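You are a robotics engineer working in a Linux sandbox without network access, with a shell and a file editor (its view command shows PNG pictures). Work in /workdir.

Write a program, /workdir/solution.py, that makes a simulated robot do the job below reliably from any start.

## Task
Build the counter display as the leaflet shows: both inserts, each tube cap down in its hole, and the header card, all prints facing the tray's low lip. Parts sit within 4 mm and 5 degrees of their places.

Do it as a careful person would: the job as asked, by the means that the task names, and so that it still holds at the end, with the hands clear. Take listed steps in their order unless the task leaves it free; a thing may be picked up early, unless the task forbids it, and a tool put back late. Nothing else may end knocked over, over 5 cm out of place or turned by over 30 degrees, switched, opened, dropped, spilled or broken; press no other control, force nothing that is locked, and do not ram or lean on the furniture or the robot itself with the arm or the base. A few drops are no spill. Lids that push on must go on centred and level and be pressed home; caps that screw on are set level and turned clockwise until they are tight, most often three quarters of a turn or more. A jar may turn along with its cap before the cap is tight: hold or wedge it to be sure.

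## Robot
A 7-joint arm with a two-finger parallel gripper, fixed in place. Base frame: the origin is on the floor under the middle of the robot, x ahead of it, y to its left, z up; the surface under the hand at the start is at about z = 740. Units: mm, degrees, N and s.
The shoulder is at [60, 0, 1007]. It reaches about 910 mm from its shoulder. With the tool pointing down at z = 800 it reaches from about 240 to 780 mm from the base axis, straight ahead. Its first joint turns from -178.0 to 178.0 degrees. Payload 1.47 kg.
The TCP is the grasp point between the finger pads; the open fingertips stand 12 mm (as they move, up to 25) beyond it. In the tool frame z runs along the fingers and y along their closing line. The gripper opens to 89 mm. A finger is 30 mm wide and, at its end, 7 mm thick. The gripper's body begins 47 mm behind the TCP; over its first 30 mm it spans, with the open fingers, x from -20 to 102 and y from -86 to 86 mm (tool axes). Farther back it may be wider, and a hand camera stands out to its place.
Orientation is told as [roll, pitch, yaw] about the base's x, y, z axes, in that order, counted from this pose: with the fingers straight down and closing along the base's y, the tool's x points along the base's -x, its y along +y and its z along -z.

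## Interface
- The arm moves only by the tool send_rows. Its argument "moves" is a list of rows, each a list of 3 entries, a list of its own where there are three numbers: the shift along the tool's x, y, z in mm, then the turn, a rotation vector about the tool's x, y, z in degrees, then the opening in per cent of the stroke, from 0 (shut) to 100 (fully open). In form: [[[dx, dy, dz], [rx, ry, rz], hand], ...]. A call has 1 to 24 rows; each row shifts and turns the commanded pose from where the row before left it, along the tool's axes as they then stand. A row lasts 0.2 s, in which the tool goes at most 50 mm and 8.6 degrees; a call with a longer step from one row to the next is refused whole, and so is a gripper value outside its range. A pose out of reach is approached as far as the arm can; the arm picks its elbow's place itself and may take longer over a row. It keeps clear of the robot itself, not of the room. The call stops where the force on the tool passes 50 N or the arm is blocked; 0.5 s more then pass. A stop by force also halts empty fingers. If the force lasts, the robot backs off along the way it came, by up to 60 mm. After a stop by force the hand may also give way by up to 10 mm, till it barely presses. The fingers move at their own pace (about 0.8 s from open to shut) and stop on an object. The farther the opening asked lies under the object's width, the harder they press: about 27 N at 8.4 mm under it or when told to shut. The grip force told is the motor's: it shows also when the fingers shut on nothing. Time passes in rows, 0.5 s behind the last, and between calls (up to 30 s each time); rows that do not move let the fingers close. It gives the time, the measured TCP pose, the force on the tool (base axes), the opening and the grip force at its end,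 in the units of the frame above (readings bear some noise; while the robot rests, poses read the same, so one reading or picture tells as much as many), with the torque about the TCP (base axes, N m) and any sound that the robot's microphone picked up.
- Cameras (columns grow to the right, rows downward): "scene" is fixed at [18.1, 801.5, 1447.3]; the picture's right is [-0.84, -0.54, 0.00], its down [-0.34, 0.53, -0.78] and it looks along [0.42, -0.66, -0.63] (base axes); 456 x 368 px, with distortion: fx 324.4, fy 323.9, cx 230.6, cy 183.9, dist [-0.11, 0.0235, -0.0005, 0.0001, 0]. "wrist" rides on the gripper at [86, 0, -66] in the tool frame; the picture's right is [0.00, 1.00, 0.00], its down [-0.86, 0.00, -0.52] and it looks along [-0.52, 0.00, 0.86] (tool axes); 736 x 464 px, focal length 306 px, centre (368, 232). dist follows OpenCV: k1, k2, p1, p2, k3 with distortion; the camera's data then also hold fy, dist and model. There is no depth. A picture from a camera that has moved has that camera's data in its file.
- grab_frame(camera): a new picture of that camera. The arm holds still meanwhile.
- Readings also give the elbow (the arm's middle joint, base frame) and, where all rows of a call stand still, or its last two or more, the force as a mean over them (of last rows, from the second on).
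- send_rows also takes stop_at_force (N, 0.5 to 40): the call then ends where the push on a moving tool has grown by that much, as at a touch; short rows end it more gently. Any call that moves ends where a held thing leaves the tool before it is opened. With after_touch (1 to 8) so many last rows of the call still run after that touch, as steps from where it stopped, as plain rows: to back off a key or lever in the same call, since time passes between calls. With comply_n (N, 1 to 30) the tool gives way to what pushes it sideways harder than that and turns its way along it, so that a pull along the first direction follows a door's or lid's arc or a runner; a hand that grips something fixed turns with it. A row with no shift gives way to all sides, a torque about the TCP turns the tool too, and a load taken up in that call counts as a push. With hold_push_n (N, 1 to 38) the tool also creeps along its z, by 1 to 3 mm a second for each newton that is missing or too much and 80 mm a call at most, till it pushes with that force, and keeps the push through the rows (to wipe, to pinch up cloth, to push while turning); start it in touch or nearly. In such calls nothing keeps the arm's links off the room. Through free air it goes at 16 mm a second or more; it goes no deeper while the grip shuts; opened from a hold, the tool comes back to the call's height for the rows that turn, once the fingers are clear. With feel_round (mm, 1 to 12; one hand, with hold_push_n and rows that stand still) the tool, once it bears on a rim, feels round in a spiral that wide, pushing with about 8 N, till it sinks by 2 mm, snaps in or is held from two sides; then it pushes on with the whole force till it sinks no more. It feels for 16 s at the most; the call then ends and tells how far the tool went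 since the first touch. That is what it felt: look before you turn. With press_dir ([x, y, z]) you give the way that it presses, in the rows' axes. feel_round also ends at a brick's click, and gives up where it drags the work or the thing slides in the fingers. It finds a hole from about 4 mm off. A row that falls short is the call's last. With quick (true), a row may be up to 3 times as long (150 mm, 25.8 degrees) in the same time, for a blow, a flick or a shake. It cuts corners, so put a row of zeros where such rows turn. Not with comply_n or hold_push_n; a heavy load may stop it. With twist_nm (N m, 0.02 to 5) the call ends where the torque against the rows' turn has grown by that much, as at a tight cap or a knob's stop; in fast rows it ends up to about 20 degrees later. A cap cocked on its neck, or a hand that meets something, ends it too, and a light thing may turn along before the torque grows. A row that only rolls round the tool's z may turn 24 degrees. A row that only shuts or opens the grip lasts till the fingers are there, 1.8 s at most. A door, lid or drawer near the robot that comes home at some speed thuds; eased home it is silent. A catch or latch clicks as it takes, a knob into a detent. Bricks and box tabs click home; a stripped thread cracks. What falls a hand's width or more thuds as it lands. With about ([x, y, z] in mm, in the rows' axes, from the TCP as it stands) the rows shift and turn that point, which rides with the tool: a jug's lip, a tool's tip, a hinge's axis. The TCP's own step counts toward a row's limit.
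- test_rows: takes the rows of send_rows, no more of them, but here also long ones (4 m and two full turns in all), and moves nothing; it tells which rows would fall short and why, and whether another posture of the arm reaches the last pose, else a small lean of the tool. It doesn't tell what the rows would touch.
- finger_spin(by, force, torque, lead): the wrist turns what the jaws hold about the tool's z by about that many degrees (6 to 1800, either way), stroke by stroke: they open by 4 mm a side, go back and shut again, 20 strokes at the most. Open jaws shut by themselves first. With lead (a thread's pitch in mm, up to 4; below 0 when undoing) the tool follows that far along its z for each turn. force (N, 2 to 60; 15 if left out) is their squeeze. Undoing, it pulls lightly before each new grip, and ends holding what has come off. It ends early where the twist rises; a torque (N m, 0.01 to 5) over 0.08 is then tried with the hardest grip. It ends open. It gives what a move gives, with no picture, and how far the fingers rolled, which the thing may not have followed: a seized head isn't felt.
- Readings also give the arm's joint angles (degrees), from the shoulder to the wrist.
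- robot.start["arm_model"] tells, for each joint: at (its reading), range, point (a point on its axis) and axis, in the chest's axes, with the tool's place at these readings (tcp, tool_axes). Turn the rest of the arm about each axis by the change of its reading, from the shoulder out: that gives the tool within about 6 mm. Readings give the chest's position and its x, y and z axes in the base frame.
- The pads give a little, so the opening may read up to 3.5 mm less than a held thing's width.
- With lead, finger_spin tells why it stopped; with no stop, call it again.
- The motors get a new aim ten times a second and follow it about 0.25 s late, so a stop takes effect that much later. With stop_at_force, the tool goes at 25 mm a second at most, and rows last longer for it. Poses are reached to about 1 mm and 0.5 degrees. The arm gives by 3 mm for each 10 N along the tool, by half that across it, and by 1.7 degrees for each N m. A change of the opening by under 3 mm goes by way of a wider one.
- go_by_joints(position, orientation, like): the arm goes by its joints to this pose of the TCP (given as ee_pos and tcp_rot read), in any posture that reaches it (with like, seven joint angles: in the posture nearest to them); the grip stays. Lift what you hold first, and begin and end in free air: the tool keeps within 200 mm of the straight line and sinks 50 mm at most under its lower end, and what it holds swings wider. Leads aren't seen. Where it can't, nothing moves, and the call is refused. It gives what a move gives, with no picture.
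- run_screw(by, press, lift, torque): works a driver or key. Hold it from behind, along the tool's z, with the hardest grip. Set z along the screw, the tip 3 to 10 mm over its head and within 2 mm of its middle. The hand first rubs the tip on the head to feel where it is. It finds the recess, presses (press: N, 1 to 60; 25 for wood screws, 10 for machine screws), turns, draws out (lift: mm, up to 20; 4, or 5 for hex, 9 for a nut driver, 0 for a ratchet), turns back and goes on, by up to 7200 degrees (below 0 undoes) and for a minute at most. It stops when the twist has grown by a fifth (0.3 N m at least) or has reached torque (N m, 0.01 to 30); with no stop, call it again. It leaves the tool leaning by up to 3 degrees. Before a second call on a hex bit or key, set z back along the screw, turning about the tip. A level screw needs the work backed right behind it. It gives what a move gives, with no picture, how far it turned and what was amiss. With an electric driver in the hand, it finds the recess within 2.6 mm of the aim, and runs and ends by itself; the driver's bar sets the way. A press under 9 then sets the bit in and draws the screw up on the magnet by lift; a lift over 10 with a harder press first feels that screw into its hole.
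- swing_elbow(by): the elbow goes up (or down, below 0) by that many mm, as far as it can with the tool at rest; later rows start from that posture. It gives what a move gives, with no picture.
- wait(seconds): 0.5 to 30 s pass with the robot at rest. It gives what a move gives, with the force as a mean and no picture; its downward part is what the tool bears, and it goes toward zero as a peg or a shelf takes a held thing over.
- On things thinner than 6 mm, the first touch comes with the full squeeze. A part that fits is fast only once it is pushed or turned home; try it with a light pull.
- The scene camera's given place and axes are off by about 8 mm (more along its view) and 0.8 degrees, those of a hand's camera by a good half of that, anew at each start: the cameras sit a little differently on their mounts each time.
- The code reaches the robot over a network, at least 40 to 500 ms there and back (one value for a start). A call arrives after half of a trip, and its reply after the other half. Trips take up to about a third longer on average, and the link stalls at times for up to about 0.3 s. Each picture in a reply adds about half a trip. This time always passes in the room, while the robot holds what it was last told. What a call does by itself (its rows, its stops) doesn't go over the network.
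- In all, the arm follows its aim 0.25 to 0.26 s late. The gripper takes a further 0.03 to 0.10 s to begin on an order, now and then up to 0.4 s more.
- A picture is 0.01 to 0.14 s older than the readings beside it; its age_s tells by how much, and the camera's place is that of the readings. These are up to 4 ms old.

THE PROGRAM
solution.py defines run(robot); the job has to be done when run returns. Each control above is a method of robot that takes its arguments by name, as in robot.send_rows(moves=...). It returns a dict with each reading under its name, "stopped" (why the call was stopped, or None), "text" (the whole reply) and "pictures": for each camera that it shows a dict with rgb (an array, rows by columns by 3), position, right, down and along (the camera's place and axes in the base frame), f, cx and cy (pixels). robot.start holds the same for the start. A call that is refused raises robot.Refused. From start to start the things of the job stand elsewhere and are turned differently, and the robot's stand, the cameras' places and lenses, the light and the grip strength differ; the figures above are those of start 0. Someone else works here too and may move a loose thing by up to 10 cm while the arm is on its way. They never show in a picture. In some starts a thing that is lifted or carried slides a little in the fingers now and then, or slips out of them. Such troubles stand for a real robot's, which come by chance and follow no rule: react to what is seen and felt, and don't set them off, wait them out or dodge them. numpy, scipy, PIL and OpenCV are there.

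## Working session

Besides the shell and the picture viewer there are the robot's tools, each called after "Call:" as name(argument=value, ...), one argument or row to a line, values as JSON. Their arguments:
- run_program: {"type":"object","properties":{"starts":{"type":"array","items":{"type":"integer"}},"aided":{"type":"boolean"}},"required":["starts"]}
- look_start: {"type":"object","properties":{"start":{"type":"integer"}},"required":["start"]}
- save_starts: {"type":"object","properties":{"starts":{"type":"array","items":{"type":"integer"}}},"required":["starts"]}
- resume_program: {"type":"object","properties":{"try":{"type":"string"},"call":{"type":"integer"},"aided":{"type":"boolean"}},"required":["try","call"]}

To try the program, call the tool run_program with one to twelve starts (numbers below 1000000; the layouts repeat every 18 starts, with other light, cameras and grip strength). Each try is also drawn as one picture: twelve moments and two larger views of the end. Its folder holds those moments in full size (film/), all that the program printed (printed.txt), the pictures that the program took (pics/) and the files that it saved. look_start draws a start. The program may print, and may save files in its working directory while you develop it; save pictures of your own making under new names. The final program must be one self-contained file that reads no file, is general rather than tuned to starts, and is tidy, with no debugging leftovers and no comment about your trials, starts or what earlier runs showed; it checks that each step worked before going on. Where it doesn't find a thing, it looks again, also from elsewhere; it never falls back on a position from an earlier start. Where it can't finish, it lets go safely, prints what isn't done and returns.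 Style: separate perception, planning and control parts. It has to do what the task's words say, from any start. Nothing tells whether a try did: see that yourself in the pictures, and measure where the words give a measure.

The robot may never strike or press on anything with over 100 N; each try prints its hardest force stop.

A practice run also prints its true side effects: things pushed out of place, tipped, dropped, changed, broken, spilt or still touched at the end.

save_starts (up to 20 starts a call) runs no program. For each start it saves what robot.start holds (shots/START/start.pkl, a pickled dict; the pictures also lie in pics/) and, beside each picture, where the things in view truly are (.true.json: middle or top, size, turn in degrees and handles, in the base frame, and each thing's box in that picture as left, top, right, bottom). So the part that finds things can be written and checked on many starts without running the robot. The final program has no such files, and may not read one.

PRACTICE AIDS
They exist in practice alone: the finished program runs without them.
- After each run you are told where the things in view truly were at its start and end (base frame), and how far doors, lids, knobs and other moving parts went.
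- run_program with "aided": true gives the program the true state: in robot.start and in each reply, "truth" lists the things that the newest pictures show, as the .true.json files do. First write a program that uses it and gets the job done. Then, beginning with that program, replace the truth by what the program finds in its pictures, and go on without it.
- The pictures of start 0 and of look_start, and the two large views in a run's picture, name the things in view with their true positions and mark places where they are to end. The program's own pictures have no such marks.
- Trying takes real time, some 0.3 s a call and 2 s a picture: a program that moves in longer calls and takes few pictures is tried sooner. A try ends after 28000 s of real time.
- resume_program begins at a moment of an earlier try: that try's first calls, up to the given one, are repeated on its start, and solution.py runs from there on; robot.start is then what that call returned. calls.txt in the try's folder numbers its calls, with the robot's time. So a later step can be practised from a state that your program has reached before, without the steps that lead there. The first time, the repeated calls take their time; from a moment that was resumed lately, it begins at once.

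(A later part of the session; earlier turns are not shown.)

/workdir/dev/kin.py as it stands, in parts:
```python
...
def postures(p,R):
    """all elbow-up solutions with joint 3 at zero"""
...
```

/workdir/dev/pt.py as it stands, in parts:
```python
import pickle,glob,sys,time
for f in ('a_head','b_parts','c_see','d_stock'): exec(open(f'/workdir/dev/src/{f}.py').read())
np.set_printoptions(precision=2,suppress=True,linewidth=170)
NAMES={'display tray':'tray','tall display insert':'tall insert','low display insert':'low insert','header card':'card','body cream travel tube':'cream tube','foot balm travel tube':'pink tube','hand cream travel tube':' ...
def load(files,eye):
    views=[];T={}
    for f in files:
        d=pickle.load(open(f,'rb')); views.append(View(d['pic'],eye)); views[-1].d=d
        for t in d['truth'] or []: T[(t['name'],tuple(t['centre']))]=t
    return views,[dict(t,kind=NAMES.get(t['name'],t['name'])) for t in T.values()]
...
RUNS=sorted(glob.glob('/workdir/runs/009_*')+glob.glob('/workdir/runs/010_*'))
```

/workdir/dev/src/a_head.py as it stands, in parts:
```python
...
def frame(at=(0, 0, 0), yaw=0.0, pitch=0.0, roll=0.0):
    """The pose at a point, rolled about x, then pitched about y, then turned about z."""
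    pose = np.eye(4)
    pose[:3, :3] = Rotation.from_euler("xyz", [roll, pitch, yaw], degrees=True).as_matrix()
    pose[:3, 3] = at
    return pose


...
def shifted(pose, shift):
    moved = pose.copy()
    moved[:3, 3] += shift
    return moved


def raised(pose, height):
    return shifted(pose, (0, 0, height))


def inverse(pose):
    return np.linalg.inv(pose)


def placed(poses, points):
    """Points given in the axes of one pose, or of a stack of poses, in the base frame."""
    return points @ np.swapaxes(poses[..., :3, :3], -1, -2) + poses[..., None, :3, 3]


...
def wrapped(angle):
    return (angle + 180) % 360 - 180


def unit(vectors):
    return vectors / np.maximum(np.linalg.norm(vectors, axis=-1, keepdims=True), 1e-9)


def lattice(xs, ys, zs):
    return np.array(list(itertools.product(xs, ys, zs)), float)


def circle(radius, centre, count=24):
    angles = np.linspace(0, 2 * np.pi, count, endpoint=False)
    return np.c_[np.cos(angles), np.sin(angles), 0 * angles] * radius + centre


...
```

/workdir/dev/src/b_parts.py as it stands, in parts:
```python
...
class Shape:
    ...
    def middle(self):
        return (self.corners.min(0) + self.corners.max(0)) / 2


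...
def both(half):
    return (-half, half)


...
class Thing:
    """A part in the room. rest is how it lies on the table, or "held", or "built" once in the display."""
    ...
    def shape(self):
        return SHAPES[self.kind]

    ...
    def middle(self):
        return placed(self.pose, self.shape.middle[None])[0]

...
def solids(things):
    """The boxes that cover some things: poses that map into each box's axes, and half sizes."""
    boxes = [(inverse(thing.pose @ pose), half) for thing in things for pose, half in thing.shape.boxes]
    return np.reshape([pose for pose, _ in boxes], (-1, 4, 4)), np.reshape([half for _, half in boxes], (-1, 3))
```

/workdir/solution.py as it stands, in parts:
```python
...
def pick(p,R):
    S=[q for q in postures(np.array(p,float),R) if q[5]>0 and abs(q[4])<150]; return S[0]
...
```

```bash
cd /workdir; cat > dev/src/e_plan.py <<'E'
# ======================================================================================
# Planning
# ======================================================================================

FINGERS_DOWN = np.diag([1.0, -1, -1, 1])
CAMERA_AT, CAMERA_SLANT = np.array([86.0, 0, -66]), 31.0
FINGER_HALF_WIDTH, STROKE = 15.0, 89.0
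TRAVEL_MARGIN, TABLE_MARGIN = 16.0, 24.0


def hand(at, yaw, tilt=0.0):
    """A tool pose with the camera on the side of the azimuth yaw; tilt swings the fingers away from that side."""
    return frame(at, yaw, tilt) @ FINGERS_DOWN


def fingertip(width):
    """How far the fingertips stand beyond the TCP at an opening."""
    return np.sqrt(55 ** 2 - (width / 2 - 8.84) ** 2) - 30.04


def hand_balls(width):
    """Balls (x, y, z, radius) in the tool's axes that cover the hand."""
    tip, pad = fingertip(width), width / 2
    finger = [*[(x, pad + y, tip - z, 0) for x in both(FINGER_HALF_WIDTH) for y in (0, 7) for z in (0, 11)],
              *[(x, pad + 3.5, tip - z, 3.5) for x in (-8, 0, 8) for z in (3.5, 11)],
              *[(x, pad + 6.5, tip - z, 7) for x in both(9) for z in (22, 33)],
              *[(x, pad + 12, tip - 45, 12) for x in both(8)], (0, pad + 25, tip - 63, 20), (0, pad / 2 + 36, -77, 23),
              (0, 18, -102, 40), (-49, 15, -100, 18), (-49, 15, -128, 18)]
    body = [(0, 0, -135, 45), (95, 0, -76, 30), (60, 0, -88, 27), (55, 0, -125, 27),
            (0, 0, -175, 48), (0, 0, -215, 52), (0, 0, -250, 55)]
    return np.r_[finger, np.multiply(finger, (1, -1, 1, 1)), body]


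def part_balls(thing):
    """Balls (x, y, z, radius) in a part's axes that mark out its surface."""
    if thing.is_tube:
        heights = np.linspace(CAP_RADIUS, TUBE_LENGTH - 2, 8)
        radii = np.interp(heights, (CAP_HEIGHT, TUBE_LENGTH), (CAP_RADIUS, 1.5))
        halves = np.interp(heights, (CAP_HEIGHT, TUBE_LENGTH), (CAP_RADIUS, CRIMP_WIDTH / 2)) - radii
        return np.r_[[(side * x, 0, z, r) for x, z, r in zip(halves, heights, radii) for side in (-1, 1)],
                     np.c_[circle(CAP_RADIUS, (0, 0, 0), 6), np.zeros(6)]]
    low, high = thing.shape.corners.min(0), thing.shape.corners.max(0)
    points = lattice(*[np.linspace(a, b, int((b - a) / 24) + 2) if b - a > 5 else [0] for a, b in zip(low, high)])
    return np.c_[points, np.full(len(points), CARD_THICKNESS / 2 * (thing.kind == "card"))]


def gaps(points, boxes):
    """The distance from each point to the nearest box; below zero inside one."""
    into, half = boxes
    flat = points.reshape(-1, 3)
    low, high = flat.min(0), flat.max(0)
    near = np.linalg.norm(np.maximum(np.abs(placed(into, (low + high)[None] / 2)[:, 0]) - half, 0), axis=1)
    near = near < np.linalg.norm(high - low) / 2 + 130
    beyond = np.abs(placed(into[near], flat)) - half[near, None]
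    distance = np.linalg.norm(np.maximum(beyond, 0), axis=-1) + np.minimum(beyond.max(-1), 0)
    return distance.min(0, initial=130).reshape(points.shape[:-1])


class Kinematics:
    """The arm's joints, with the elbow up and the third joint at zero wherever a posture is chosen."""

    POINTS = np.array([(0, 0, 0), (0, 0, 0), (0, 0, 293), (52.5, 0, 293), (-25, 0, 635.5), (-25, 0, 635.5),
                       (-101, 0, 732.5)])
    TOOL = frame((-101, 0, 882.3), yaw=180)
    LOW = np.array([-165, -108, -1, 30, -150, 12, -166])
    HIGH = np.array([165, 110, 1, 168, 150, 165, 166])
    SWEEP = np.array([10, 10, 6, 8, 5, 5, 2.5])

    def __init__(self, shoulder):
        self.shoulder = np.asarray(shoulder, float)

    def forward(self, joints):
        """The tool poses, and points along the forearm, for rows of joint angles."""
        joints = np.radians(np.atleast_2d(joints))
        chain, places = frame(self.shoulder), []
        for index, point in enumerate(self.POINTS):
            places.append(np.broadcast_to(placed(chain, point[None]), (len(joints), 1, 3)))
            a, b = (0, 1) if index % 2 == 0 else (2, 0)
            turn = np.tile(np.eye(4), (len(joints), 1, 1))
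            turn[:, a, a] = turn[:, b, b] = np.cos(joints[:, index])
            turn[:, b, a] = np.sin(joints[:, index])
            turn[:, a, b] = -turn[:, b, a]
            turn[:, :3, 3] = point - turn[:, :3, :3] @ point
            chain = chain @ turn
        return chain @ self.TOOL, places[3] + np.linspace(0.4, 1, 4)[:, None] * (places[5] - places[3])

    def posture(self, pose, like=None):
        """Joint angles that reach a pose, nearest to some others; None where there are none."""
        last = np.radians(np.arange(-168, 169, 1.5))
        cos, sin = np.cos(last)[:, None], np.sin(last)[:, None]
        along = pose[:3, 2]
        offset, hinge = sin * pose[:3, 1] - cos * pose[:3, 0], -sin * pose[:3, 0] - cos * pose[:3, 1]
        wrist = pose[:3, 3] - 246.8 * along + 76 * offset - self.shoulder
        upper, fore = np.hypot(52.5, 293), np.hypot(77.5, 342.5)
        upper_slant, fore_slant = np.arctan2(52.5, 293), np.arctan2(77.5, 342.5)
        stretch = ((wrist ** 2).sum(1) - upper ** 2 - fore ** 2) / (2 * upper * fore)
        bend = np.arccos(np.clip(stretch, -1, 1))
        base = np.arctan2(wrist[:, 1], wrist[:, 0])
        lift = (np.arctan2(np.hypot(wrist[:, 0], wrist[:, 1]), wrist[:, 2]) - upper_slant
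                - np.arctan2(fore * np.sin(bend), upper + fore * np.cos(bend)))
        elbow = bend + upper_slant + fore_slant
        forearm = np.c_[np.sin(lift + elbow) * np.cos(base), np.sin(lift + elbow) * np.sin(base), np.cos(lift + elbow)]
        side = np.c_[-np.sin(base), np.cos(base), 0 * base]
        roll = np.arctan2(-(hinge * np.cross(side, forearm)).sum(1), (hinge * side).sum(1))
        pitch = np.arctan2(-(offset * forearm).sum(1), forearm @ along)
        angles = np.degrees(np.c_[base, lift, 0 * base, elbow, roll, pitch, last])
        skew = (forearm * hinge).sum(1)
        found = [angles[i] + skew[i] / (skew[i] - skew[i + 1]) * wrapped(angles[i + 1] - angles[i])
                 for i in np.nonzero((skew[:-1] < 0) != (skew[1:] < 0))[0]]
        found = [joints for joints in found if (joints >= self.LOW).all() and (joints <= self.HIGH).all()]
        like = np.array([0, 0, 0, 90, 0, 90, 0]) if like is None else like
        return min(found, key=lambda joints: self.travel(joints, like), default=None)

    def travel(self, start, end):
        """About how far the hand sweeps between two postures."""
        return np.linalg.norm((np.asarray(start) - end) * self.SWEEP, axis=-1)

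    def between(self, start, end, step):
        return np.linspace(start, end, int(self.travel(start, end) / step) + 2)

    def azimuth(self, point):
        return np.degrees(np.arctan2(*(point[:2] - self.shoulder[:2])[::-1]))

    def outward(self, point):
        return unit((point - self.shoulder) * (1, 1, 0))


class Space:
    """The free room for the arm with one opening and one load among some things."""

    def __init__(self, kinematics, table, things, width, load=None, hold=None):
        self.kinematics, self.table = kinematics, table
        base = frame(kinematics.shoulder * (1, 1, 0) + (0, 0, 900))
        into, half = solids(things)
        self.boxes = np.r_[into, [inverse(base)]], np.r_[half, [(70, 70, 170)]]
        self.balls = hand_balls(width)
        if load is not None:
            balls = part_balls(load)
            self.balls = np.r_[self.balls, np.c_[placed(hold, balls[:, :3]), balls[:, 3]]]

    def clearance(self, joints, table_margin=0.0):
        """For rows of joint angles, the least distance to the things or to a level over the table."""
        poses, forearm = self.kinematics.forward(joints)
        points = np.concatenate([placed(poses, self.balls[:, :3]), forearm], axis=1)
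        radii = np.r_[self.balls[:, 3], np.full(forearm.shape[1], 60)]
        return (np.minimum(gaps(points, self.boxes), points[..., 2] - self.table - table_margin) - radii).min(1)

    def route(self, start, goal):
        """Postures that lead freely and low from one to another, or None."""
        for margin, extra in ((TRAVEL_MARGIN, None), (TRAVEL_MARGIN, 0), (TRAVEL_MARGIN, 150), (TRAVEL_MARGIN / 2, 300)):
            path = self._shortest(np.array([start, goal] + ([] if extra is None else self._vias(start, goal, extra))), margin)
            if path is not None:
                return path
        return None

    def _vias(self, start, goal, extra):
        """Postures above and nearer than the direct way, and some more at random around it."""
        kinematics, chance, vias = self.kinematics, np.random.default_rng(extra), []
        offsets = [(share, back, 0, up) for share in (0, 0.33, 0.67, 1) for back in (0, 70, 160)
                   for up in (0, 25, 55, 95, 140, 200, 270)]
        offsets += list(chance.uniform((0, -120, -150, 0), (1, 220, 150, 220), (extra, 4)))
        for share, back, aside, up in offsets:
            joints = start + share * (goal - start)
            pose = kinematics.forward(joints)[0][0]
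            out = kinematics.outward(pose[:3, 3])
            via = kinematics.posture(shifted(pose, np.cross((0, 0, 1), out) * aside - out * back + (0, 0, up)), joints)
            if via is not None:
                vias += [via] + [np.r_[via[:6], end[6]] for end in (start, goal) if abs(end[6] - via[6]) > 30]
        return vias

    def _shortest(self, nodes, margin):
        """The shortest free way from the first node to the second; the margin may taper toward both."""
        kinematics = self.kinematics
        ends = kinematics.forward(nodes[:2])[0][:, :3, 3]
        tight = self.clearance(nodes[:2], TABLE_MARGIN)

        def free(joints):
            away = np.linalg.norm(kinematics.forward(joints)[0][:, None, :3, 3] - ends, axis=-1)
            return self.clearance(joints, TABLE_MARGIN) >= np.minimum(margin, (tight - 2 + 0.08 * away).min(1))

        nodes = nodes[np.r_[True, True, free(nodes)[2:]]]
        heights = kinematics.forward(nodes)[0][:, 2, 3]
        costs = kinematics.travel(nodes[:, None], nodes[None]) + 60 + 0.4 * np.abs(heights[:, None] - heights)
        checked = set()
        for _ in range(600):
            before = dijkstra(costs, indices=1, return_predecessors=True)[1]
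            path = [0]
            while path[-1] > 1 or len(path) == 1:
                path.append(before[path[-1]])
            if path[-1] < 0:
                return None
            for a, b in zip(path, path[1:]):
                if (a, b) not in checked and not free(kinematics.between(nodes[a], nodes[b], 16)).all():
                    costs[a, b] = costs[b, a] = 0
                    break
                checked.add((a, b))
            else:
                return nodes[path]
        return None


@dataclass
class Grasp:
    """How the hand takes a part. hold is the part's pose in the tool's axes once the pads have aligned it."""
    pose: np.ndarray
    hold: np.ndarray
    width: float
    opening: float
    release: float
    cost: float
    sideways: bool = False


@dataclass
class Station:
    """A tool pose at a part, and the pose before it from which a straight line leads there."""
    pose: np.ndarray
    way: np.ndarray
    before: np.ndarray
    cost: float


@dataclass
class Move:
    thing: Thing
    grasp: Grasp
    pick: Station
    target: Thing
    put: Station

    @property
    def cost(self):
        return self.grasp.cost + self.pick.cost + self.put.cost


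def top_grasp(thing, side, along, tilt, lean, depth, widths, cost):
    """A grasp over the top of an upright part, across its thickness.

    side: the azimuth of the camera in the part's axes; along: how far toward it the fingers are;
    tilt: within the part's plane; lean: out of it; widths: the part's, before taking, after letting go
    """
    pinch = frame((0, 0, thing.shape.corners[:, 2].max() - depth), side) @ frame((along, 0, 0))
    tool = hand((0, 0, 0), 0, tilt) @ frame((0, 0, -fingertip(widths[0])))
    cost += 0.4 * abs(along) + 1.5 * abs(tilt) + 6 * abs(lean)
    return Grasp(thing.pose @ pinch @ frame(roll=lean) @ tool, inverse(pinch @ tool), *widths, cost)


def insert_grasps(insert, firm):
    """Grasps of an insert; the firm ones are upright, near the middle and shallow enough for the tray."""
    widths = (INSERT_WIDTH, INSERT_WIDTH + 17, INSERT_WIDTH + 5)
    depth = 13 if insert.kind == "tall insert" else 8
    if firm:
        return [top_grasp(insert, side, along, 0, 0, depth, widths, 0) for side in (0, 180) for along in (0, 20, -20, 40, -40)]
    return [top_grasp(insert, side, along, tilt, lean, 15, widths, 0) for side in (0, 180) for along in (0, 30, -30, 60, -60)
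            for tilt in (0, 20, -20, 35, -35) for lean in (0, 6, -6, 12, -12, 18, -18)]


def card_grasps(card):
    """Grasps of the card; those from which the camera sees the near edge from top to bottom come first."""
    widths = (CARD_THICKNESS, 30, 22)
    grasps = [top_grasp(card, side, along, tilt, lean, 22, widths, 0) for side in (0, 180) for along in (25, 45, 65, 0, -30, -60)
              for tilt in (0, 15, -15, 30, -30, 45, -45) for lean in (0, 3, -3, 6, -6, 9, -9)]
    for grasp in grasps:
        grasp.cost += 60 * (abs(placed(inverse(grasp.hold), CAMERA_AT[None])[0, 0]) < CARD_WIDTH / 2 + 12)
    return grasps


def crimp_grasps(tube):
    return [top_grasp(tube, side, 0, tilt, 0, 16, (6, 30, 22), 0) for side in (0, 180) for tilt in (0, 12, -12)]


def flank_grasps(tube, table, for_standing):
    """Grasps of a lying tube by its flanks. For standing it up, the hand leans over the crimp."""
    axis, grasps = tube.pose[:3, 2], []
    level = frame((*tube.middle[:2], table + 1.5), np.degrees(np.arctan2(axis[1], axis[0])))
    if for_standing:
        choices = [(0, tilt, along, 1.5 * (27 - tilt) + along) for tilt in (27, 21, 15, 9) for along in (2, 12)]
    else:
        choices = [(side, tilt, 2, abs(tilt)) for side in (0, 180) for tilt in (0, 15, -15, -30, -45)]
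    for side, tilt, along, cost in choices:
        reach = FINGER_HALF_WIDTH * (1 if side == 0 else -1) - np.copysign(FINGER_HALF_WIDTH, tilt)
        corner = frame((-np.copysign(FINGER_HALF_WIDTH, tilt), 0, -fingertip(31)))
        pose = level @ frame((along, 0, 0), side) @ frame((-reach * np.cos(np.radians(tilt)), 0, 0)) @ hand((0, 0, 0), 0, tilt) @ corner
        grasps.append(Grasp(pose, inverse(pose) @ tube.pose, 30, 47, 50, cost, sideways=True))
    return grasps


class Planner:
    """Chooses grasps, places to set things down, and places to look from."""

    def __init__(self, kinematics, eye, things):
        self.kinematics, self.eye, self.things = kinematics, eye, things
        self.ground = None

    def mark_ground(self):
        """Takes the area among the things, as they stand now, as the part of the table that may be used."""
        feet = np.vstack([placed(thing.pose, thing.shape.corners) for thing in self.things])
        self.ground = cv2.convexHull(feet[feet[:, 2] < self.eye.table + 60, :2].astype(np.float32))

    def space(self, width, load=None, hold=None, without=()):
        things = [thing for thing in self.things if thing not in without and thing.rest != "held"]
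        return Space(self.kinematics, self.eye.table, things, width, load, hold)

    def next_move(self, thing, goals):
        """The first move on a thing's way to one of its goals, or None where there is no way."""
        if thing.kind == "card":
            return self._move(thing, thing, card_grasps(thing), goals)
        if not thing.is_tube:
            direct = lambda insert: self._move(thing, insert, insert_grasps(insert, True), goals)
            return (direct(thing) or self._move(thing, thing, insert_grasps(thing, False), self._spots(thing), direct)
                    or self._move(thing, thing, insert_grasps(thing, False), goals))
        direct = lambda tube: self._move(thing, tube, crimp_grasps(tube), goals)
        stand = lambda tube: self._move(thing, tube, flank_grasps(tube, self.eye.table, True),
                                        self._spots(thing, tube, standing=True), direct)
        if thing.rest == "upright":
            return direct(thing) or self._move(thing, thing, crimp_grasps(thing), self._spots(thing), direct)
        return stand(thing) or self._move(thing, thing, flank_grasps(thing, self.eye.table, False), self._spots(thing), stand)

    def _move(self, real, thing, grasps, targets, onward=None, enough=4):
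        """The best of the first few moves that bring a thing to a target from which it can go on."""
        picks = ((grasp, self.pick_station(real, thing, grasp)) for grasp in sorted(grasps, key=lambda grasp: grasp.cost))
        picks = (pick for pick in picks if pick[1] is not None)
        picks = list(picks if onward is None else itertools.islice(picks, 4))
        moves = []
        for extra, target in targets if picks else ():
            own = [Move(thing, grasp, pick, target, put) for grasp, pick in picks
                   if (put := self.put_station(real, target, grasp)) is not None]
            after = onward(target) if own and onward else None
            if own and (onward is None or after is not None):
                for move in own:
                    move.put.cost += extra + 0.03 * self.kinematics.travel(move.pick.before, move.put.before)
                    move.put.cost += after.cost if after else 0
                moves.append(min(own, key=lambda move: move.cost))
            if len(moves) >= enough:
                break
        return min(moves, key=lambda move: move.cost, default=None)

    def pick_station(self, real, thing, grasp):
        rise = {"card": 34, "tall insert": 45, "low insert": 45}.get(thing.kind, 70 if grasp.sideways else 45)
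        return self._station(grasp.pose, [(0, 0, rise)], self.space(grasp.opening, without=[real]))

    def put_station(self, real, target, grasp):
        pose = target.pose @ inverse(grasp.hold)
        if target.rest != "built":
            away = [-55 * pose[:3, 2] + (0, 0, 20)] if grasp.sideways and target.rest == "upright" else []
            return self._station(pose, [(0, 0, 45)] + away, self.space(max(grasp.opening, grasp.release), without=[real]))
        lift = self.release_height(target, grasp.hold, grasp.release)
        rise = {"card": 50, "tall insert": 52, "low insert": 42}.get(target.kind, HOLE_DEPTH + 22)
        return self._station(raised(pose, lift), [(0, 0, max(rise, lift + 12) - lift)],
                             self.space(grasp.release, without=[real]), least=0.5)

    def release_height(self, target, hold, width):
        """How far over its place a part must be let go, since a finger can't go down beside the tall insert."""
        if target.kind != "low insert":
            return 0.0
        tips = lattice(both(FINGER_HALF_WIDTH), both(width / 2), [fingertip(width)])
        return INSERT_HEIGHTS["tall insert"] + 2 - placed(inverse(hold), tips)[:, 2].min()

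    def _station(self, pose, ways, space, least=1.0):
        """The station at a pose if straight lines from it along all the ways are free; the first is the way in."""
        joints = self.kinematics.posture(pose)
        ends = [] if joints is None else [self.kinematics.posture(shifted(pose, way), joints) for way in ways]
        if not ends or any(end is None or self.kinematics.travel(joints, end) > 450 for end in ends):
            return None
        clearance = space.clearance(np.vstack([np.linspace(joints, end, 5) for end in ends]))
        if clearance.min() < least or clearance[4] < 5:
            return None
        stretched, wound = 50 - min(joints[3], ends[0][3]), abs(joints[6]) - 140
        cost = 3 * max(0, 10 - clearance[1:].min()) + 2 * max(0, stretched) + max(0, wound)
        return Station(pose, np.array(ways[-1], float), ends[0], cost)

    def _spots(self, real, thing=None, standing=False):
        """Free places on the table for a thing, each with its cost, the best first."""
        thing = thing or real
        low, high = self.ground.min(0)[0], self.ground.max(0)[0]
        places = lattice(np.arange(low[0], high[0], 25), np.arange(low[1], high[1], 25), [self.eye.table])
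        reach = np.linalg.norm((places - self.kinematics.shoulder)[:, :2], axis=1)
        inside = np.array([cv2.pointPolygonTest(self.ground, tuple(place[:2]), True) for place in places])
        usable = (reach > 320) & (reach < 690) & (inside > 25)
        places, reach, inside = places[usable], reach[usable], inside[usable]
        lie = np.eye(4) if standing else inverse(frame((*thing.middle[:2], self.eye.table))) @ thing.pose
        boxes = solids([other for other in self.things if other is not real and other.rest != "held"])
        outline = part_balls(thing)[::2]
        spots = []
        for yaw in range(-180, 180, 30):
            turned = frame(yaw=yaw) @ lie
            room = (gaps(places[:, None] + placed(turned, outline[:, :3]), boxes) - outline[:, 3]).min(1)
            cost = (0.12 * np.linalg.norm((places - thing.middle)[:, :2], axis=1) + 0.5 * np.maximum(0, 90 - room)
                    + 0.5 * np.maximum(0, 90 - inside) + 0.3 * np.maximum(0, reach - 600) + 0.05 * abs(yaw) * (not standing))
            spots += [(price, shifted(turned, place)) for price, place in zip(cost[room > 18], places[room > 18])]
        for price, pose in sorted(spots, key=lambda spot: spot[0])[:900]:
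            yield price, thing.at(pose, "upright" if standing else thing.rest)

    def looking(self, camera, yaw, tilt):
        """The tool pose that puts the camera at a point."""
        pose = hand((0, 0, 0), yaw, tilt)
        return shifted(pose, camera - pose[:3, :3] @ CAMERA_AT)

    def survey_poses(self, turn=0.0):
        """Tool poses, above everything on the table, from which the camera sees all of it."""
        stops = ((45, 350, 0, -31), (42, 520, 0, -40), (10, 500, 0, -40), (-22, 480, 0, -40), (-25, 350, 0, -31),
                 (-10, 230, -80, -31), (10, 370, 0, -31))
        poses = []
        for azimuth, reach, yaw, tilt in stops:
            camera = frame(self.kinematics.shoulder * (1, 1, 0), azimuth + turn) @ (reach, 0, self.eye.table + 435, 1)
            poses.append(self.looking(camera[:3], azimuth + turn + yaw, tilt))
        return poses

    def vantage(self, space, point, distances, yaws, tilts):
        """The first free posture in which the camera has a point ahead, above the fingers in its picture."""
        for distance, tilt, yaw in itertools.product(distances, tilts, yaws):
            sight = hand((0, 0, 0), yaw, tilt + CAMERA_SLANT - 8)[:3, 2]
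            joints = self.kinematics.posture(self.looking(point - distance * sight, yaw, tilt))
            if joints is not None and joints[3] > 40 and space.clearance(joints, TABLE_MARGIN)[0] > TRAVEL_MARGIN + 8:
                return joints
        return None


def insert_goals(insert, tray):
    place = tray.pose @ frame((0, INSERT_PLACES[insert.kind], TRAY_FLOOR))
    return [(0, insert.at(place @ frame(yaw=yaw), "built")) for yaw in (0, 180)]


def hole_goal(tube, insert, index):
    """Where a tube goes; the insert's axes are those of the tray."""
    return tube.at(insert.pose @ frame((HOLE_XS[index], 0, INSERT_HEIGHTS[insert.kind] - HOLE_DEPTH)), "built")


def slot_goal(card, tray):
    return card.at(tray.pose @ frame((0, SLOT_MIDDLE, TRAY_FLOOR)), "built")


E
sed -i "s/'d_stock')/'d_stock','e_plan')/" dev/pt.py
cat > dev/t3.py <<'E'
exec(open('/workdir/dev/pt.py').read())
kin=Kinematics((60,0,1007))
def desc(m):
    g=m.grasp; T=inverse(m.thing.pose)@g.pose
    z=g.pose[:3,2]; 
    return '%s>%s c%d/%d/%d tilt%d'%(m.thing.rest[0],m.target.rest[0],g.cost,m.pick.cost,m.put.cost,np.degrees(np.arccos(-z[2])))
for run in RUNS[int(sys.argv[1]):int(sys.argv[2])]:
    eye=Eye(); W=[Thing(*w) for w in pickle.load(open(run+'/stock.pk','rb'))[1]]
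    P=Planner(kin,eye,W); P.mark_ground(); t0=time.time()
    one=lambda k:[t for t in W if t.kind==k][0]
    q=kin.posture(P.survey_poses()[-1]); out=[]
    assert all(kin.posture(p) is not None for p in P.survey_poses())
    def do(th,goals):
        global q
        for i in range(4):
            t1=time.time(); m=P.next_move(th,goals); t1=time.time()-t1
            if m is None: out.append('FAIL '+th.kind+str(th.middle.round())); th.pose,th.rest=goals[0][1].pose,'built'; return
            r1=P.space(m.grasp.opening).route(q,m.pick.before)
            r2=P.space(m.grasp.width,th,m.grasp.hold,without=[th]).route(m.pick.before,m.put.before)
            if r1 is None or r2 is None: out.append('NOROUTE %s %s'%(r1 is None,r2 is None))
            if not th.is_tube or m.target.rest=='lying' or m.grasp.cost>25 or t1>4: out.append(th.kind[:4]+' '+desc(m)+(' n%d'%len(r2) if r2 is not None else '')+(' T%.0f'%t1 if t1>4 else ''))
            th.pose,th.rest=m.target.pose,m.target.rest
            q=kin.posture(shifted(m.put.pose,m.put.way),m.put.before)
            if th.rest=='built': return
        out.append('LOOP')
    tray=one('tray')
    for k in INSERT_HEIGHTS:
        do(one(k),insert_goals(one(k),tray)); one(k).pose=insert_goals(one(k),tray)[0][1].pose
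    for k,row in TUBE_ROWS.items():
        order=range(4) if tray.pose[:3,0]@kin.outward(tray.middle)>0 else range(3,-1,-1)
        for i in order:
            c=[t for t in W if t.kind==row[i]+' tube' and t.rest!='built']
            th=min(c,key=lambda t:np.linalg.norm(t.middle[:2]-[60,0]))
            do(th,[(0,hole_goal(th,one(k),i))])
    do(one('card'),[(0,slot_goal(one('card'),tray))])
    print(run[-7:],'t %.0f'%(time.time()-t0),' | '.join(out),flush=True)
E
export OMP_NUM_THREADS=1 OPENBLAS_NUM_THREADS=1; timeout 560 python3 dev/t3.py 0 9 > /tmp/a 2>&1 & timeout 560 python3 dev/t3.py 9 18 >/tmp/b 2>&1; wait; cat /tmp/a /tmp/b
```

```text
start19 t 7 tall u>b c0/0/18 tilt0 n2 | low  u>u c72/0/104 tilt12 n2 | low  u>b c0/0/38 tilt0 n2 | FAIL pink tube[518. -57. 748.] | card u>b c64/29/27 tilt10 n2
start20 t 23 tall u>u c66/9/109 tilt20 n4 | tall u>b c0/0/8 tilt0 n3 | low  u>b c0/0/21 tilt0 n3 | crea l>l c0/0/90 tilt0 n2 | gree l>l c0/13/76 tilt0 n2 | card u>b c10/0/16 tilt1 n3
start21 t 14 tall u>u c120/24/92 tilt17 n3 | tall u>b c0/0/8 tilt0 n3 | low  u>b c16/26/37 tilt0 n3 | crea l>l c15/0/152 tilt15 n3 | card u>b c28/0/6 tilt4 n3
/workdir/dev/t3.py:6: RuntimeWarning: invalid value encountered in arccos
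  return '%s>%s c%d/%d/%d tilt%d'%(m.thing.rest[0],m.target.rest[0],g.cost,m.pick.cost,m.put.cost,np.degrees(np.arccos(-z[2])))
Traceback (most recent call last):
  File "/workdir/dev/t3.py", line 28, in <module>
    do(one(k),insert_goals(one(k),tray)); one(k).pose=insert_goals(one(k),tray)[0][1].pose
    ~~^^^^^^^^^^^^^^^^^^^^^^^^^^^^^^^^^^
  File "/workdir/dev/t3.py", line 21, in do
    if not th.is_tube or m.target.rest=='lying' or m.grasp.cost>25 or t1>4: out.append(th.kind[:4]+' '+desc(m)+(' n%d'%len(r2) if r2 is not None else '')+(' T%.0f'%t1 if t1>4 else ''))
                                                                                                       ~~~~^^^
  File "/workdir/dev/t3.py", line 6, in desc
    return '%s>%s c%d/%d/%d tilt%d'%(m.thing.rest[0],m.target.rest[0],g.cost,m.pick.cost,m.put.cost,np.degrees(np.arccos(-z[2])))
           ~~~~~~~~~~~~~~~~~~~~~~~~^~~~~~~~~~~~~~~~~~~~~~~~~~~~~~~~~~~~~~~~~~~~~~~~~~~~~~~~~~~~~~~~~~~~~~~~~~~~~~~~~~~~~~~~~~~~~~
ValueError: cannot convert float NaN to integer
start18 t 15 tall u>b c0/0/15 tilt0 n3 | low  u>b c0/0/24 tilt0 n4 | card u>b c10/0/20 tilt1 n4
/workdir/dev/t3.py:6: RuntimeWarning: invalid value encountered in arccos
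  return '%s>%s c%d/%d/%d tilt%d'%(m.thing.rest[0],m.target.rest[0],g.cost,m.pick.cost,m.put.cost,np.degrees(np.arccos(-z[2])))
Traceback (most recent call last):
  File "/workdir/dev/t3.py", line 34, in <module>
    do(th,[(0,hole_goal(th,one(k),i))])
    ~~^^^^^^^^^^^^^^^^^^^^^^^^^^^^^^^^^
  File "/workdir/dev/t3.py", line 21, in do
    if not th.is_tube or m.target.rest=='lying' or m.grasp.cost>25 or t1>4: out.append(th.kind[:4]+' '+desc(m)+(' n%d'%len(r2) if r2 is not None else '')+(' T%.0f'%t1 if t1>4 else ''))
                                                                                                       ~~~~^^^
  File "/workdir/dev/t3.py", line 6, in desc
    return '%s>%s c%d/%d/%d tilt%d'%(m.thing.rest[0],m.target.rest[0],g.cost,m.pick.cost,m.put.cost,np.degrees(np.arccos(-z[2])))
           ~~~~~~~~~~~~~~~~~~~~~~~~^~~~~~~~~~~~~~~~~~~~~~~~~~~~~~~~~~~~~~~~~~~~~~~~~~~~~~~~~~~~~~~~~~~~~~~~~~~~~~~~~~~~~~~~~~~~~~
ValueError: cannot convert float NaN to integer
```

```bash
cd /workdir; ls; ls dev dev/src; wc -l dev/src/*; cat dev/src/a_head.py dev/src/b_parts.py
```

```text
dev
pics
runs
shots
solution.py
start0
view
dev:
arm2.py
base.py
cal005.pkl
col.py
col2.py
crop.py
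fk0.py
geo.py
kin.py
leaf.py
meas.py
mont.py
pt.py
sheet.py
src
t.py
t1.py
t2.py
t3.py

dev/src:
a_head.py
b_parts.py
c_see.py
d_stock.py
e_plan.py
   92 dev/src/a_head.py
  190 dev/src/b_parts.py
  339 dev/src/c_see.py
   73 dev/src/d_stock.py
  432 dev/src/e_plan.py
 1126 total
"""Builds the counter display: two inserts, eight tubes and the header card go into the tray.

Units are millimetres, degrees and newtons. Poses are 4 x 4 matrices in the base frame.
"""
import collections
import copy
import itertools
from dataclasses import dataclass, field

import cv2
import numpy as np
from scipy.sparse.csgraph import dijkstra
from scipy.spatial.transform import Rotation


# ======================================================================================
# Geometry
# ======================================================================================

def frame(at=(0, 0, 0), yaw=0.0, pitch=0.0, roll=0.0):
    """The pose at a point, rolled about x, then pitched about y, then turned about z."""
    pose = np.eye(4)
    pose[:3, :3] = Rotation.from_euler("xyz", [roll, pitch, yaw], degrees=True).as_matrix()
    pose[:3, 3] = at
    return pose


def twisted(twist):
    """The pose of a shift and a rotation vector."""
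    pose = np.eye(4)
    pose[:3, :3] = Rotation.from_rotvec(twist[3:6], degrees=True).as_matrix()
    pose[:3, 3] = twist[:3]
    return pose


def twist_between(start, end):
    """The shift and the rotation vector that lead from one pose to another, in the first one's axes."""
    step = inverse(start) @ end
    return np.r_[step[:3, 3], Rotation.from_matrix(step[:3, :3]).as_rotvec(degrees=True)]


def apart(one, other):
    """The distance and the angle between two poses."""
    twist = twist_between(one, other)
    return np.linalg.norm(twist[:3]), np.linalg.norm(twist[3:])


def shifted(pose, shift):
    moved = pose.copy()
    moved[:3, 3] += shift
    return moved


def raised(pose, height):
    return shifted(pose, (0, 0, height))


def inverse(pose):
    return np.linalg.inv(pose)


def placed(poses, points):
    """Points given in the axes of one pose, or of a stack of poses, in the base frame."""
    return points @ np.swapaxes(poses[..., :3, :3], -1, -2) + poses[..., None, :3, 3]


def heading(pose):
    """The azimuth of a pose's x axis."""
    return np.degrees(np.arctan2(pose[1, 0], pose[0, 0]))


def wrapped(angle):
    return (angle + 180) % 360 - 180


def unit(vectors):
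    return vectors / np.maximum(np.linalg.norm(vectors, axis=-1, keepdims=True), 1e-9)


def lattice(xs, ys, zs):
    return np.array(list(itertools.product(xs, ys, zs)), float)


def circle(radius, centre, count=24):
    angles = np.linspace(0, 2 * np.pi, count, endpoint=False)
    return np.c_[np.cos(angles), np.sin(angles), 0 * angles] * radius + centre


def ramp(values, low, high):
    return np.clip((values - low) / (high - low), 0, 1)


# ======================================================================================
# The parts and the leaflet's plan
# ======================================================================================
# A part's origin is the middle of its underside, z is up and the print faces -y.
# The underside of a tube is its cap.

TABLE_HEIGHT = 740.0
TRAY_FLOOR, TRAY_RIM = 4.0, 38.0
WELL_FRONT, WELL_BACK, SLOT_MIDDLE = -60.4, 53.7, 58.7
INSERT_LENGTH, INSERT_WIDTH = 189.0, 55.0
INSERT_HEIGHTS = {"tall insert": 54.0, "low insert": 32.0}
INSERT_PLACES = {"tall insert": WELL_BACK - 29.0, "low insert": WELL_FRONT + 29.0}
HOLE_XS, HOLE_RADIUS, HOLE_DEPTH = (-70.5, -23.5, 23.5, 70.5), 13.4, 18.0
TUBE_LENGTH, CRIMP_WIDTH, CAP_RADIUS, CAP_HEIGHT = 100.0, 38.0, 12.5, 17.5
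CARD_WIDTH, CARD_HEIGHT, CARD_THICKNESS, CARD_FOOT = 189.0, 200.0, 3.0, 8.0
TUBE_ROWS = {"tall insert": ("cream", "cream", "pink", "pink"), "low insert": ("pink", "green", "green", "green")}


@dataclass
class Patch:
    """Points that show a colour, or any other colour, to a camera on the side that they face."""
    colour: str
    points: np.ndarray
    shown: bool = True
    facing: tuple = None


@dataclass
class Rim:
    """A closed line that is an edge in pictures, with a colour on the inner side."""
    colour: str
    points: np.ndarray
    hole: bool = False
    near_half: bool = False


@dataclass
class Shape:
    """What a part looks like and which room it takes.

    corners: their convex hull is the part; colour fills its outline
    boxes:   (pose, half size) of boxes that cover it
    rests:   for each way in which it rests on the table, its pose there and the patches that it
             shows; the first patch lies over the middle and looks the same at any heading
    """
    corners: np.ndarray
    colour: str
    boxes: list
    rests: dict
    rims: list = field(default_factory=list)
    headings: tuple = (-180, 180, 6)
    grain: float = 8.0

    @property
    def middle(self):
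        return (self.corners.min(0) + self.corners.max(0)) / 2


def box(xs, ys, zs, pose=np.eye(4)):
    low, high = np.array([xs, ys, zs], float).T
    return pose @ frame((low + high) / 2), (high - low) / 2


def both(half):
    return (-half, half)


def tray_shape():
    side = [(-63.5, 0), (63.5, 0), (63.5, TRAY_RIM), (24, TRAY_RIM), (-63.5, 20)]
    around = np.r_[lattice(both(110), (-45, 0, 45), [25]), lattice((-75, -25, 25, 75), both(75), [25])]
    patches = [Patch("brown", lattice([0], [0], (5, 15))),
               Patch("brown", lattice((-92, -45, 45, 92), (-56, 0, 56), [15])),
               Patch("brown", around, shown=False)]
    boxes = [box(both(99), both(63.5), (0, 20)), box(both(99), (WELL_BACK, 63.5), (0, TRAY_RIM)),
             box((-99, -96), (-30, 63.5), (0, TRAY_RIM)), box((96, 99), (-30, 63.5), (0, TRAY_RIM))]
    corners = np.array([(x, y, z) for x in both(99) for y, z in side], float)
    return Shape(corners, "brown", boxes, {"upright": (np.eye(4), patches)}, headings=(-90, 90, 6))


def insert_shape(height):
    xs, ys = both(INSERT_LENGTH / 2), both(INSERT_WIDTH / 2)
    top = lattice(xs, ys, [height])[[0, 1, 3, 2]]
    outline = np.vstack([np.linspace(a, b, int(np.linalg.norm(b - a) / 4), endpoint=False)
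                         for a, b in zip(top, np.roll(top, -1, 0))])
    rims = [Rim("tan", circle(HOLE_RADIUS, (x, 0, height), 32), hole=True) for x in HOLE_XS] + [Rim("tan", outline)]
    around = np.r_[lattice(both(103), (-15, 15), [height]), lattice((-70, 0, 70), both(36), [height])]
    patches = [Patch("tan", lattice([0], [0], [height])),
               Patch("tan", np.r_[lattice((-88, -47, 0, 47, 88), (-21, 21), [height]), lattice(both(47), [0], [height])]),
               Patch("bright tan", lattice(HOLE_XS, both(5), [height]), shown=False),
               Patch("bright tan", around, shown=False)]
    return Shape(lattice(xs, ys, (0, height)), "tan", [box(xs, ys, (0, height))], {"upright": (np.eye(4), patches)},
                 rims, headings=(-90, 90, 5), grain=6.0)


def tube_shape(colour):
    crimp = lattice(both(CRIMP_WIDTH / 2), both(0.8), [TUBE_LENGTH])
    shoulder = circle(CAP_RADIUS, (0, 0, CAP_HEIGHT), 40)
    foot = circle(CAP_RADIUS, (0, 0, 0), 40)
    body = np.r_[lattice(both(6), [0], (30, 45)), lattice(both(9), [0], (60, 75)), lattice((-12, 0, 12), [0], [92])]
    beside = np.r_[lattice(both(20), [0], (10, 40)), lattice(both(25), [0], (70, 95)), lattice(both(8), [0], [109])]
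    lying = [Patch(colour, lattice([0], (-3, 3), [50])), Patch(colour, body),
             Patch("white", lattice((-5, 0, 5), [0], (4, 10))), Patch("table", beside),
             Patch(colour, lattice([0], [0], (-8, 6)), shown=False)]
    standing = [Patch(colour, lattice([0], [0], (30, 55, 80))), Patch(colour, body),
                Patch(colour, np.r_[lattice([0], both(20), (25, 55)), lattice(both(10), both(12), [95])], shown=False)]
    print_up = frame((0, 0, 8), roll=-98) @ frame((0, 0, -TUBE_LENGTH / 2))
    rests = {"lying": (print_up, lying), "upright": (np.eye(4), standing)}
    boxes = [box(both(15.5), both(CAP_RADIUS), (0, 55)), box(both(CRIMP_WIDTH / 2), both(7.5), (55, TUBE_LENGTH))]
    rims = [Rim("coloured", shoulder, near_half=True), Rim("plain", foot, near_half=True)]
    return Shape(np.r_[foot, shoulder, crimp], "part", boxes, rests, rims, headings=(-180, 180, 10), grain=5.0)


def card_shape():
    xs, ys, front = both(CARD_WIDTH / 2), both(CARD_THICKNESS / 2), (0, -1, 0)
    patches = [Patch("card", lattice([0], [0], (55, 90)), facing=front),
               Patch("card", lattice((-84, -40, 40, 84), [0], (55, 90)), facing=front),
               Patch("card", lattice(both(80), [0], (10, 25)), facing=front),
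               Patch("card", lattice(both(106), [0], (20, 60, 100)), shown=False, facing=front),
               Patch("pale", lattice(np.linspace(-80, 80, 7), [-3], (160, 188)), facing=front),
               Patch("white", lattice((-48, -16, 16, 48), [-16], [12]))]
    return Shape(lattice(xs, ys, (0, CARD_HEIGHT)), "print", [box(xs, ys, (0, CARD_HEIGHT))],
                 {"upright": (frame((0, 0, CARD_FOOT), roll=2), patches)}, headings=(-180, 180, 5))


def block_shape():
    xs, ys = both(60), both(35)
    return Shape(lattice(xs, ys, (0, 34)), "white", [box(xs, ys, (0, 34))], {})


def leaflet_shape():
    slant = frame(roll=-27)
    sheet = lambda xs, zs: placed(slant, lattice(xs, [0], zs))
    patches = [Patch("table", lattice([0], [-14], [0])),
               Patch("paper", sheet(np.linspace(-195, 195, 9), [9])),
               Patch("paper", sheet(both(198), (40, 80, 120))),
               Patch("coloured", sheet((35, 50, 65, 130, 150, 170), (42, 58))),
               Patch("table", lattice(np.linspace(-195, 195, 7), [-14], [0])),
               *[Patch("table", sheet([x], (3, 12, 21, 30))) for x in both(226)]]
    return Shape(sheet(both(210), (0, 297)), "paper", [box(both(210), (0, 60), (0, 297), slant)],
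                 {"upright": (np.eye(4), patches)}, headings=(-135, -45, 3), grain=10.0)


def tin_shape():
    patches = [Patch("blue", lattice([0], [0], (15, 35))), Patch("blue", circle(22, (0, 0, 20), 8)),
               Patch("blue", circle(55, (0, 0, 5), 8), shown=False)]
    corners = np.r_[circle(35, (0, 0, 0)), circle(35, (0, 0, 110))]
    return Shape(corners, "part", [box(both(40), both(40), (0, 120))], {"upright": (np.eye(4), patches)},
                 headings=(0, 1, 1))


SHAPES = {"tray": tray_shape(), "card": card_shape(), "block": block_shape(), "leaflet": leaflet_shape(),
          "tin": tin_shape(), **{name: insert_shape(height) for name, height in INSERT_HEIGHTS.items()},
          **{colour + " tube": tube_shape(colour) for colour in ("cream", "pink", "green")}}


@dataclass(eq=False)
class Thing:
    """A part in the room. rest is how it lies on the table, or "held", or "built" once in the display."""
    kind: str
    pose: np.ndarray
    rest: str = "upright"

    @property
    def shape(self):
        return SHAPES[self.kind]

    @property
    def middle(self):
        return placed(self.pose, self.shape.middle[None])[0]

    @property
    def is_tube(self):
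        return self.kind.endswith("tube")

    def at(self, pose, rest=None):
        return Thing(self.kind, pose, rest or self.rest)


def block_of(card):
    """The slotted block in which a card stands."""
    level = frame((*card.pose[:2, 3], card.pose[2, 3] - CARD_FOOT), heading(card.pose))
    return Thing("block", level)


def solids(things):
    """The boxes that cover some things: poses that map into each box's axes, and half sizes."""
    boxes = [(inverse(thing.pose @ pose), half) for thing in things for pose, half in thing.shape.boxes]
    return np.reshape([pose for pose, _ in boxes], (-1, 4, 4)), np.reshape([half for _, half in boxes], (-1, 3))
```

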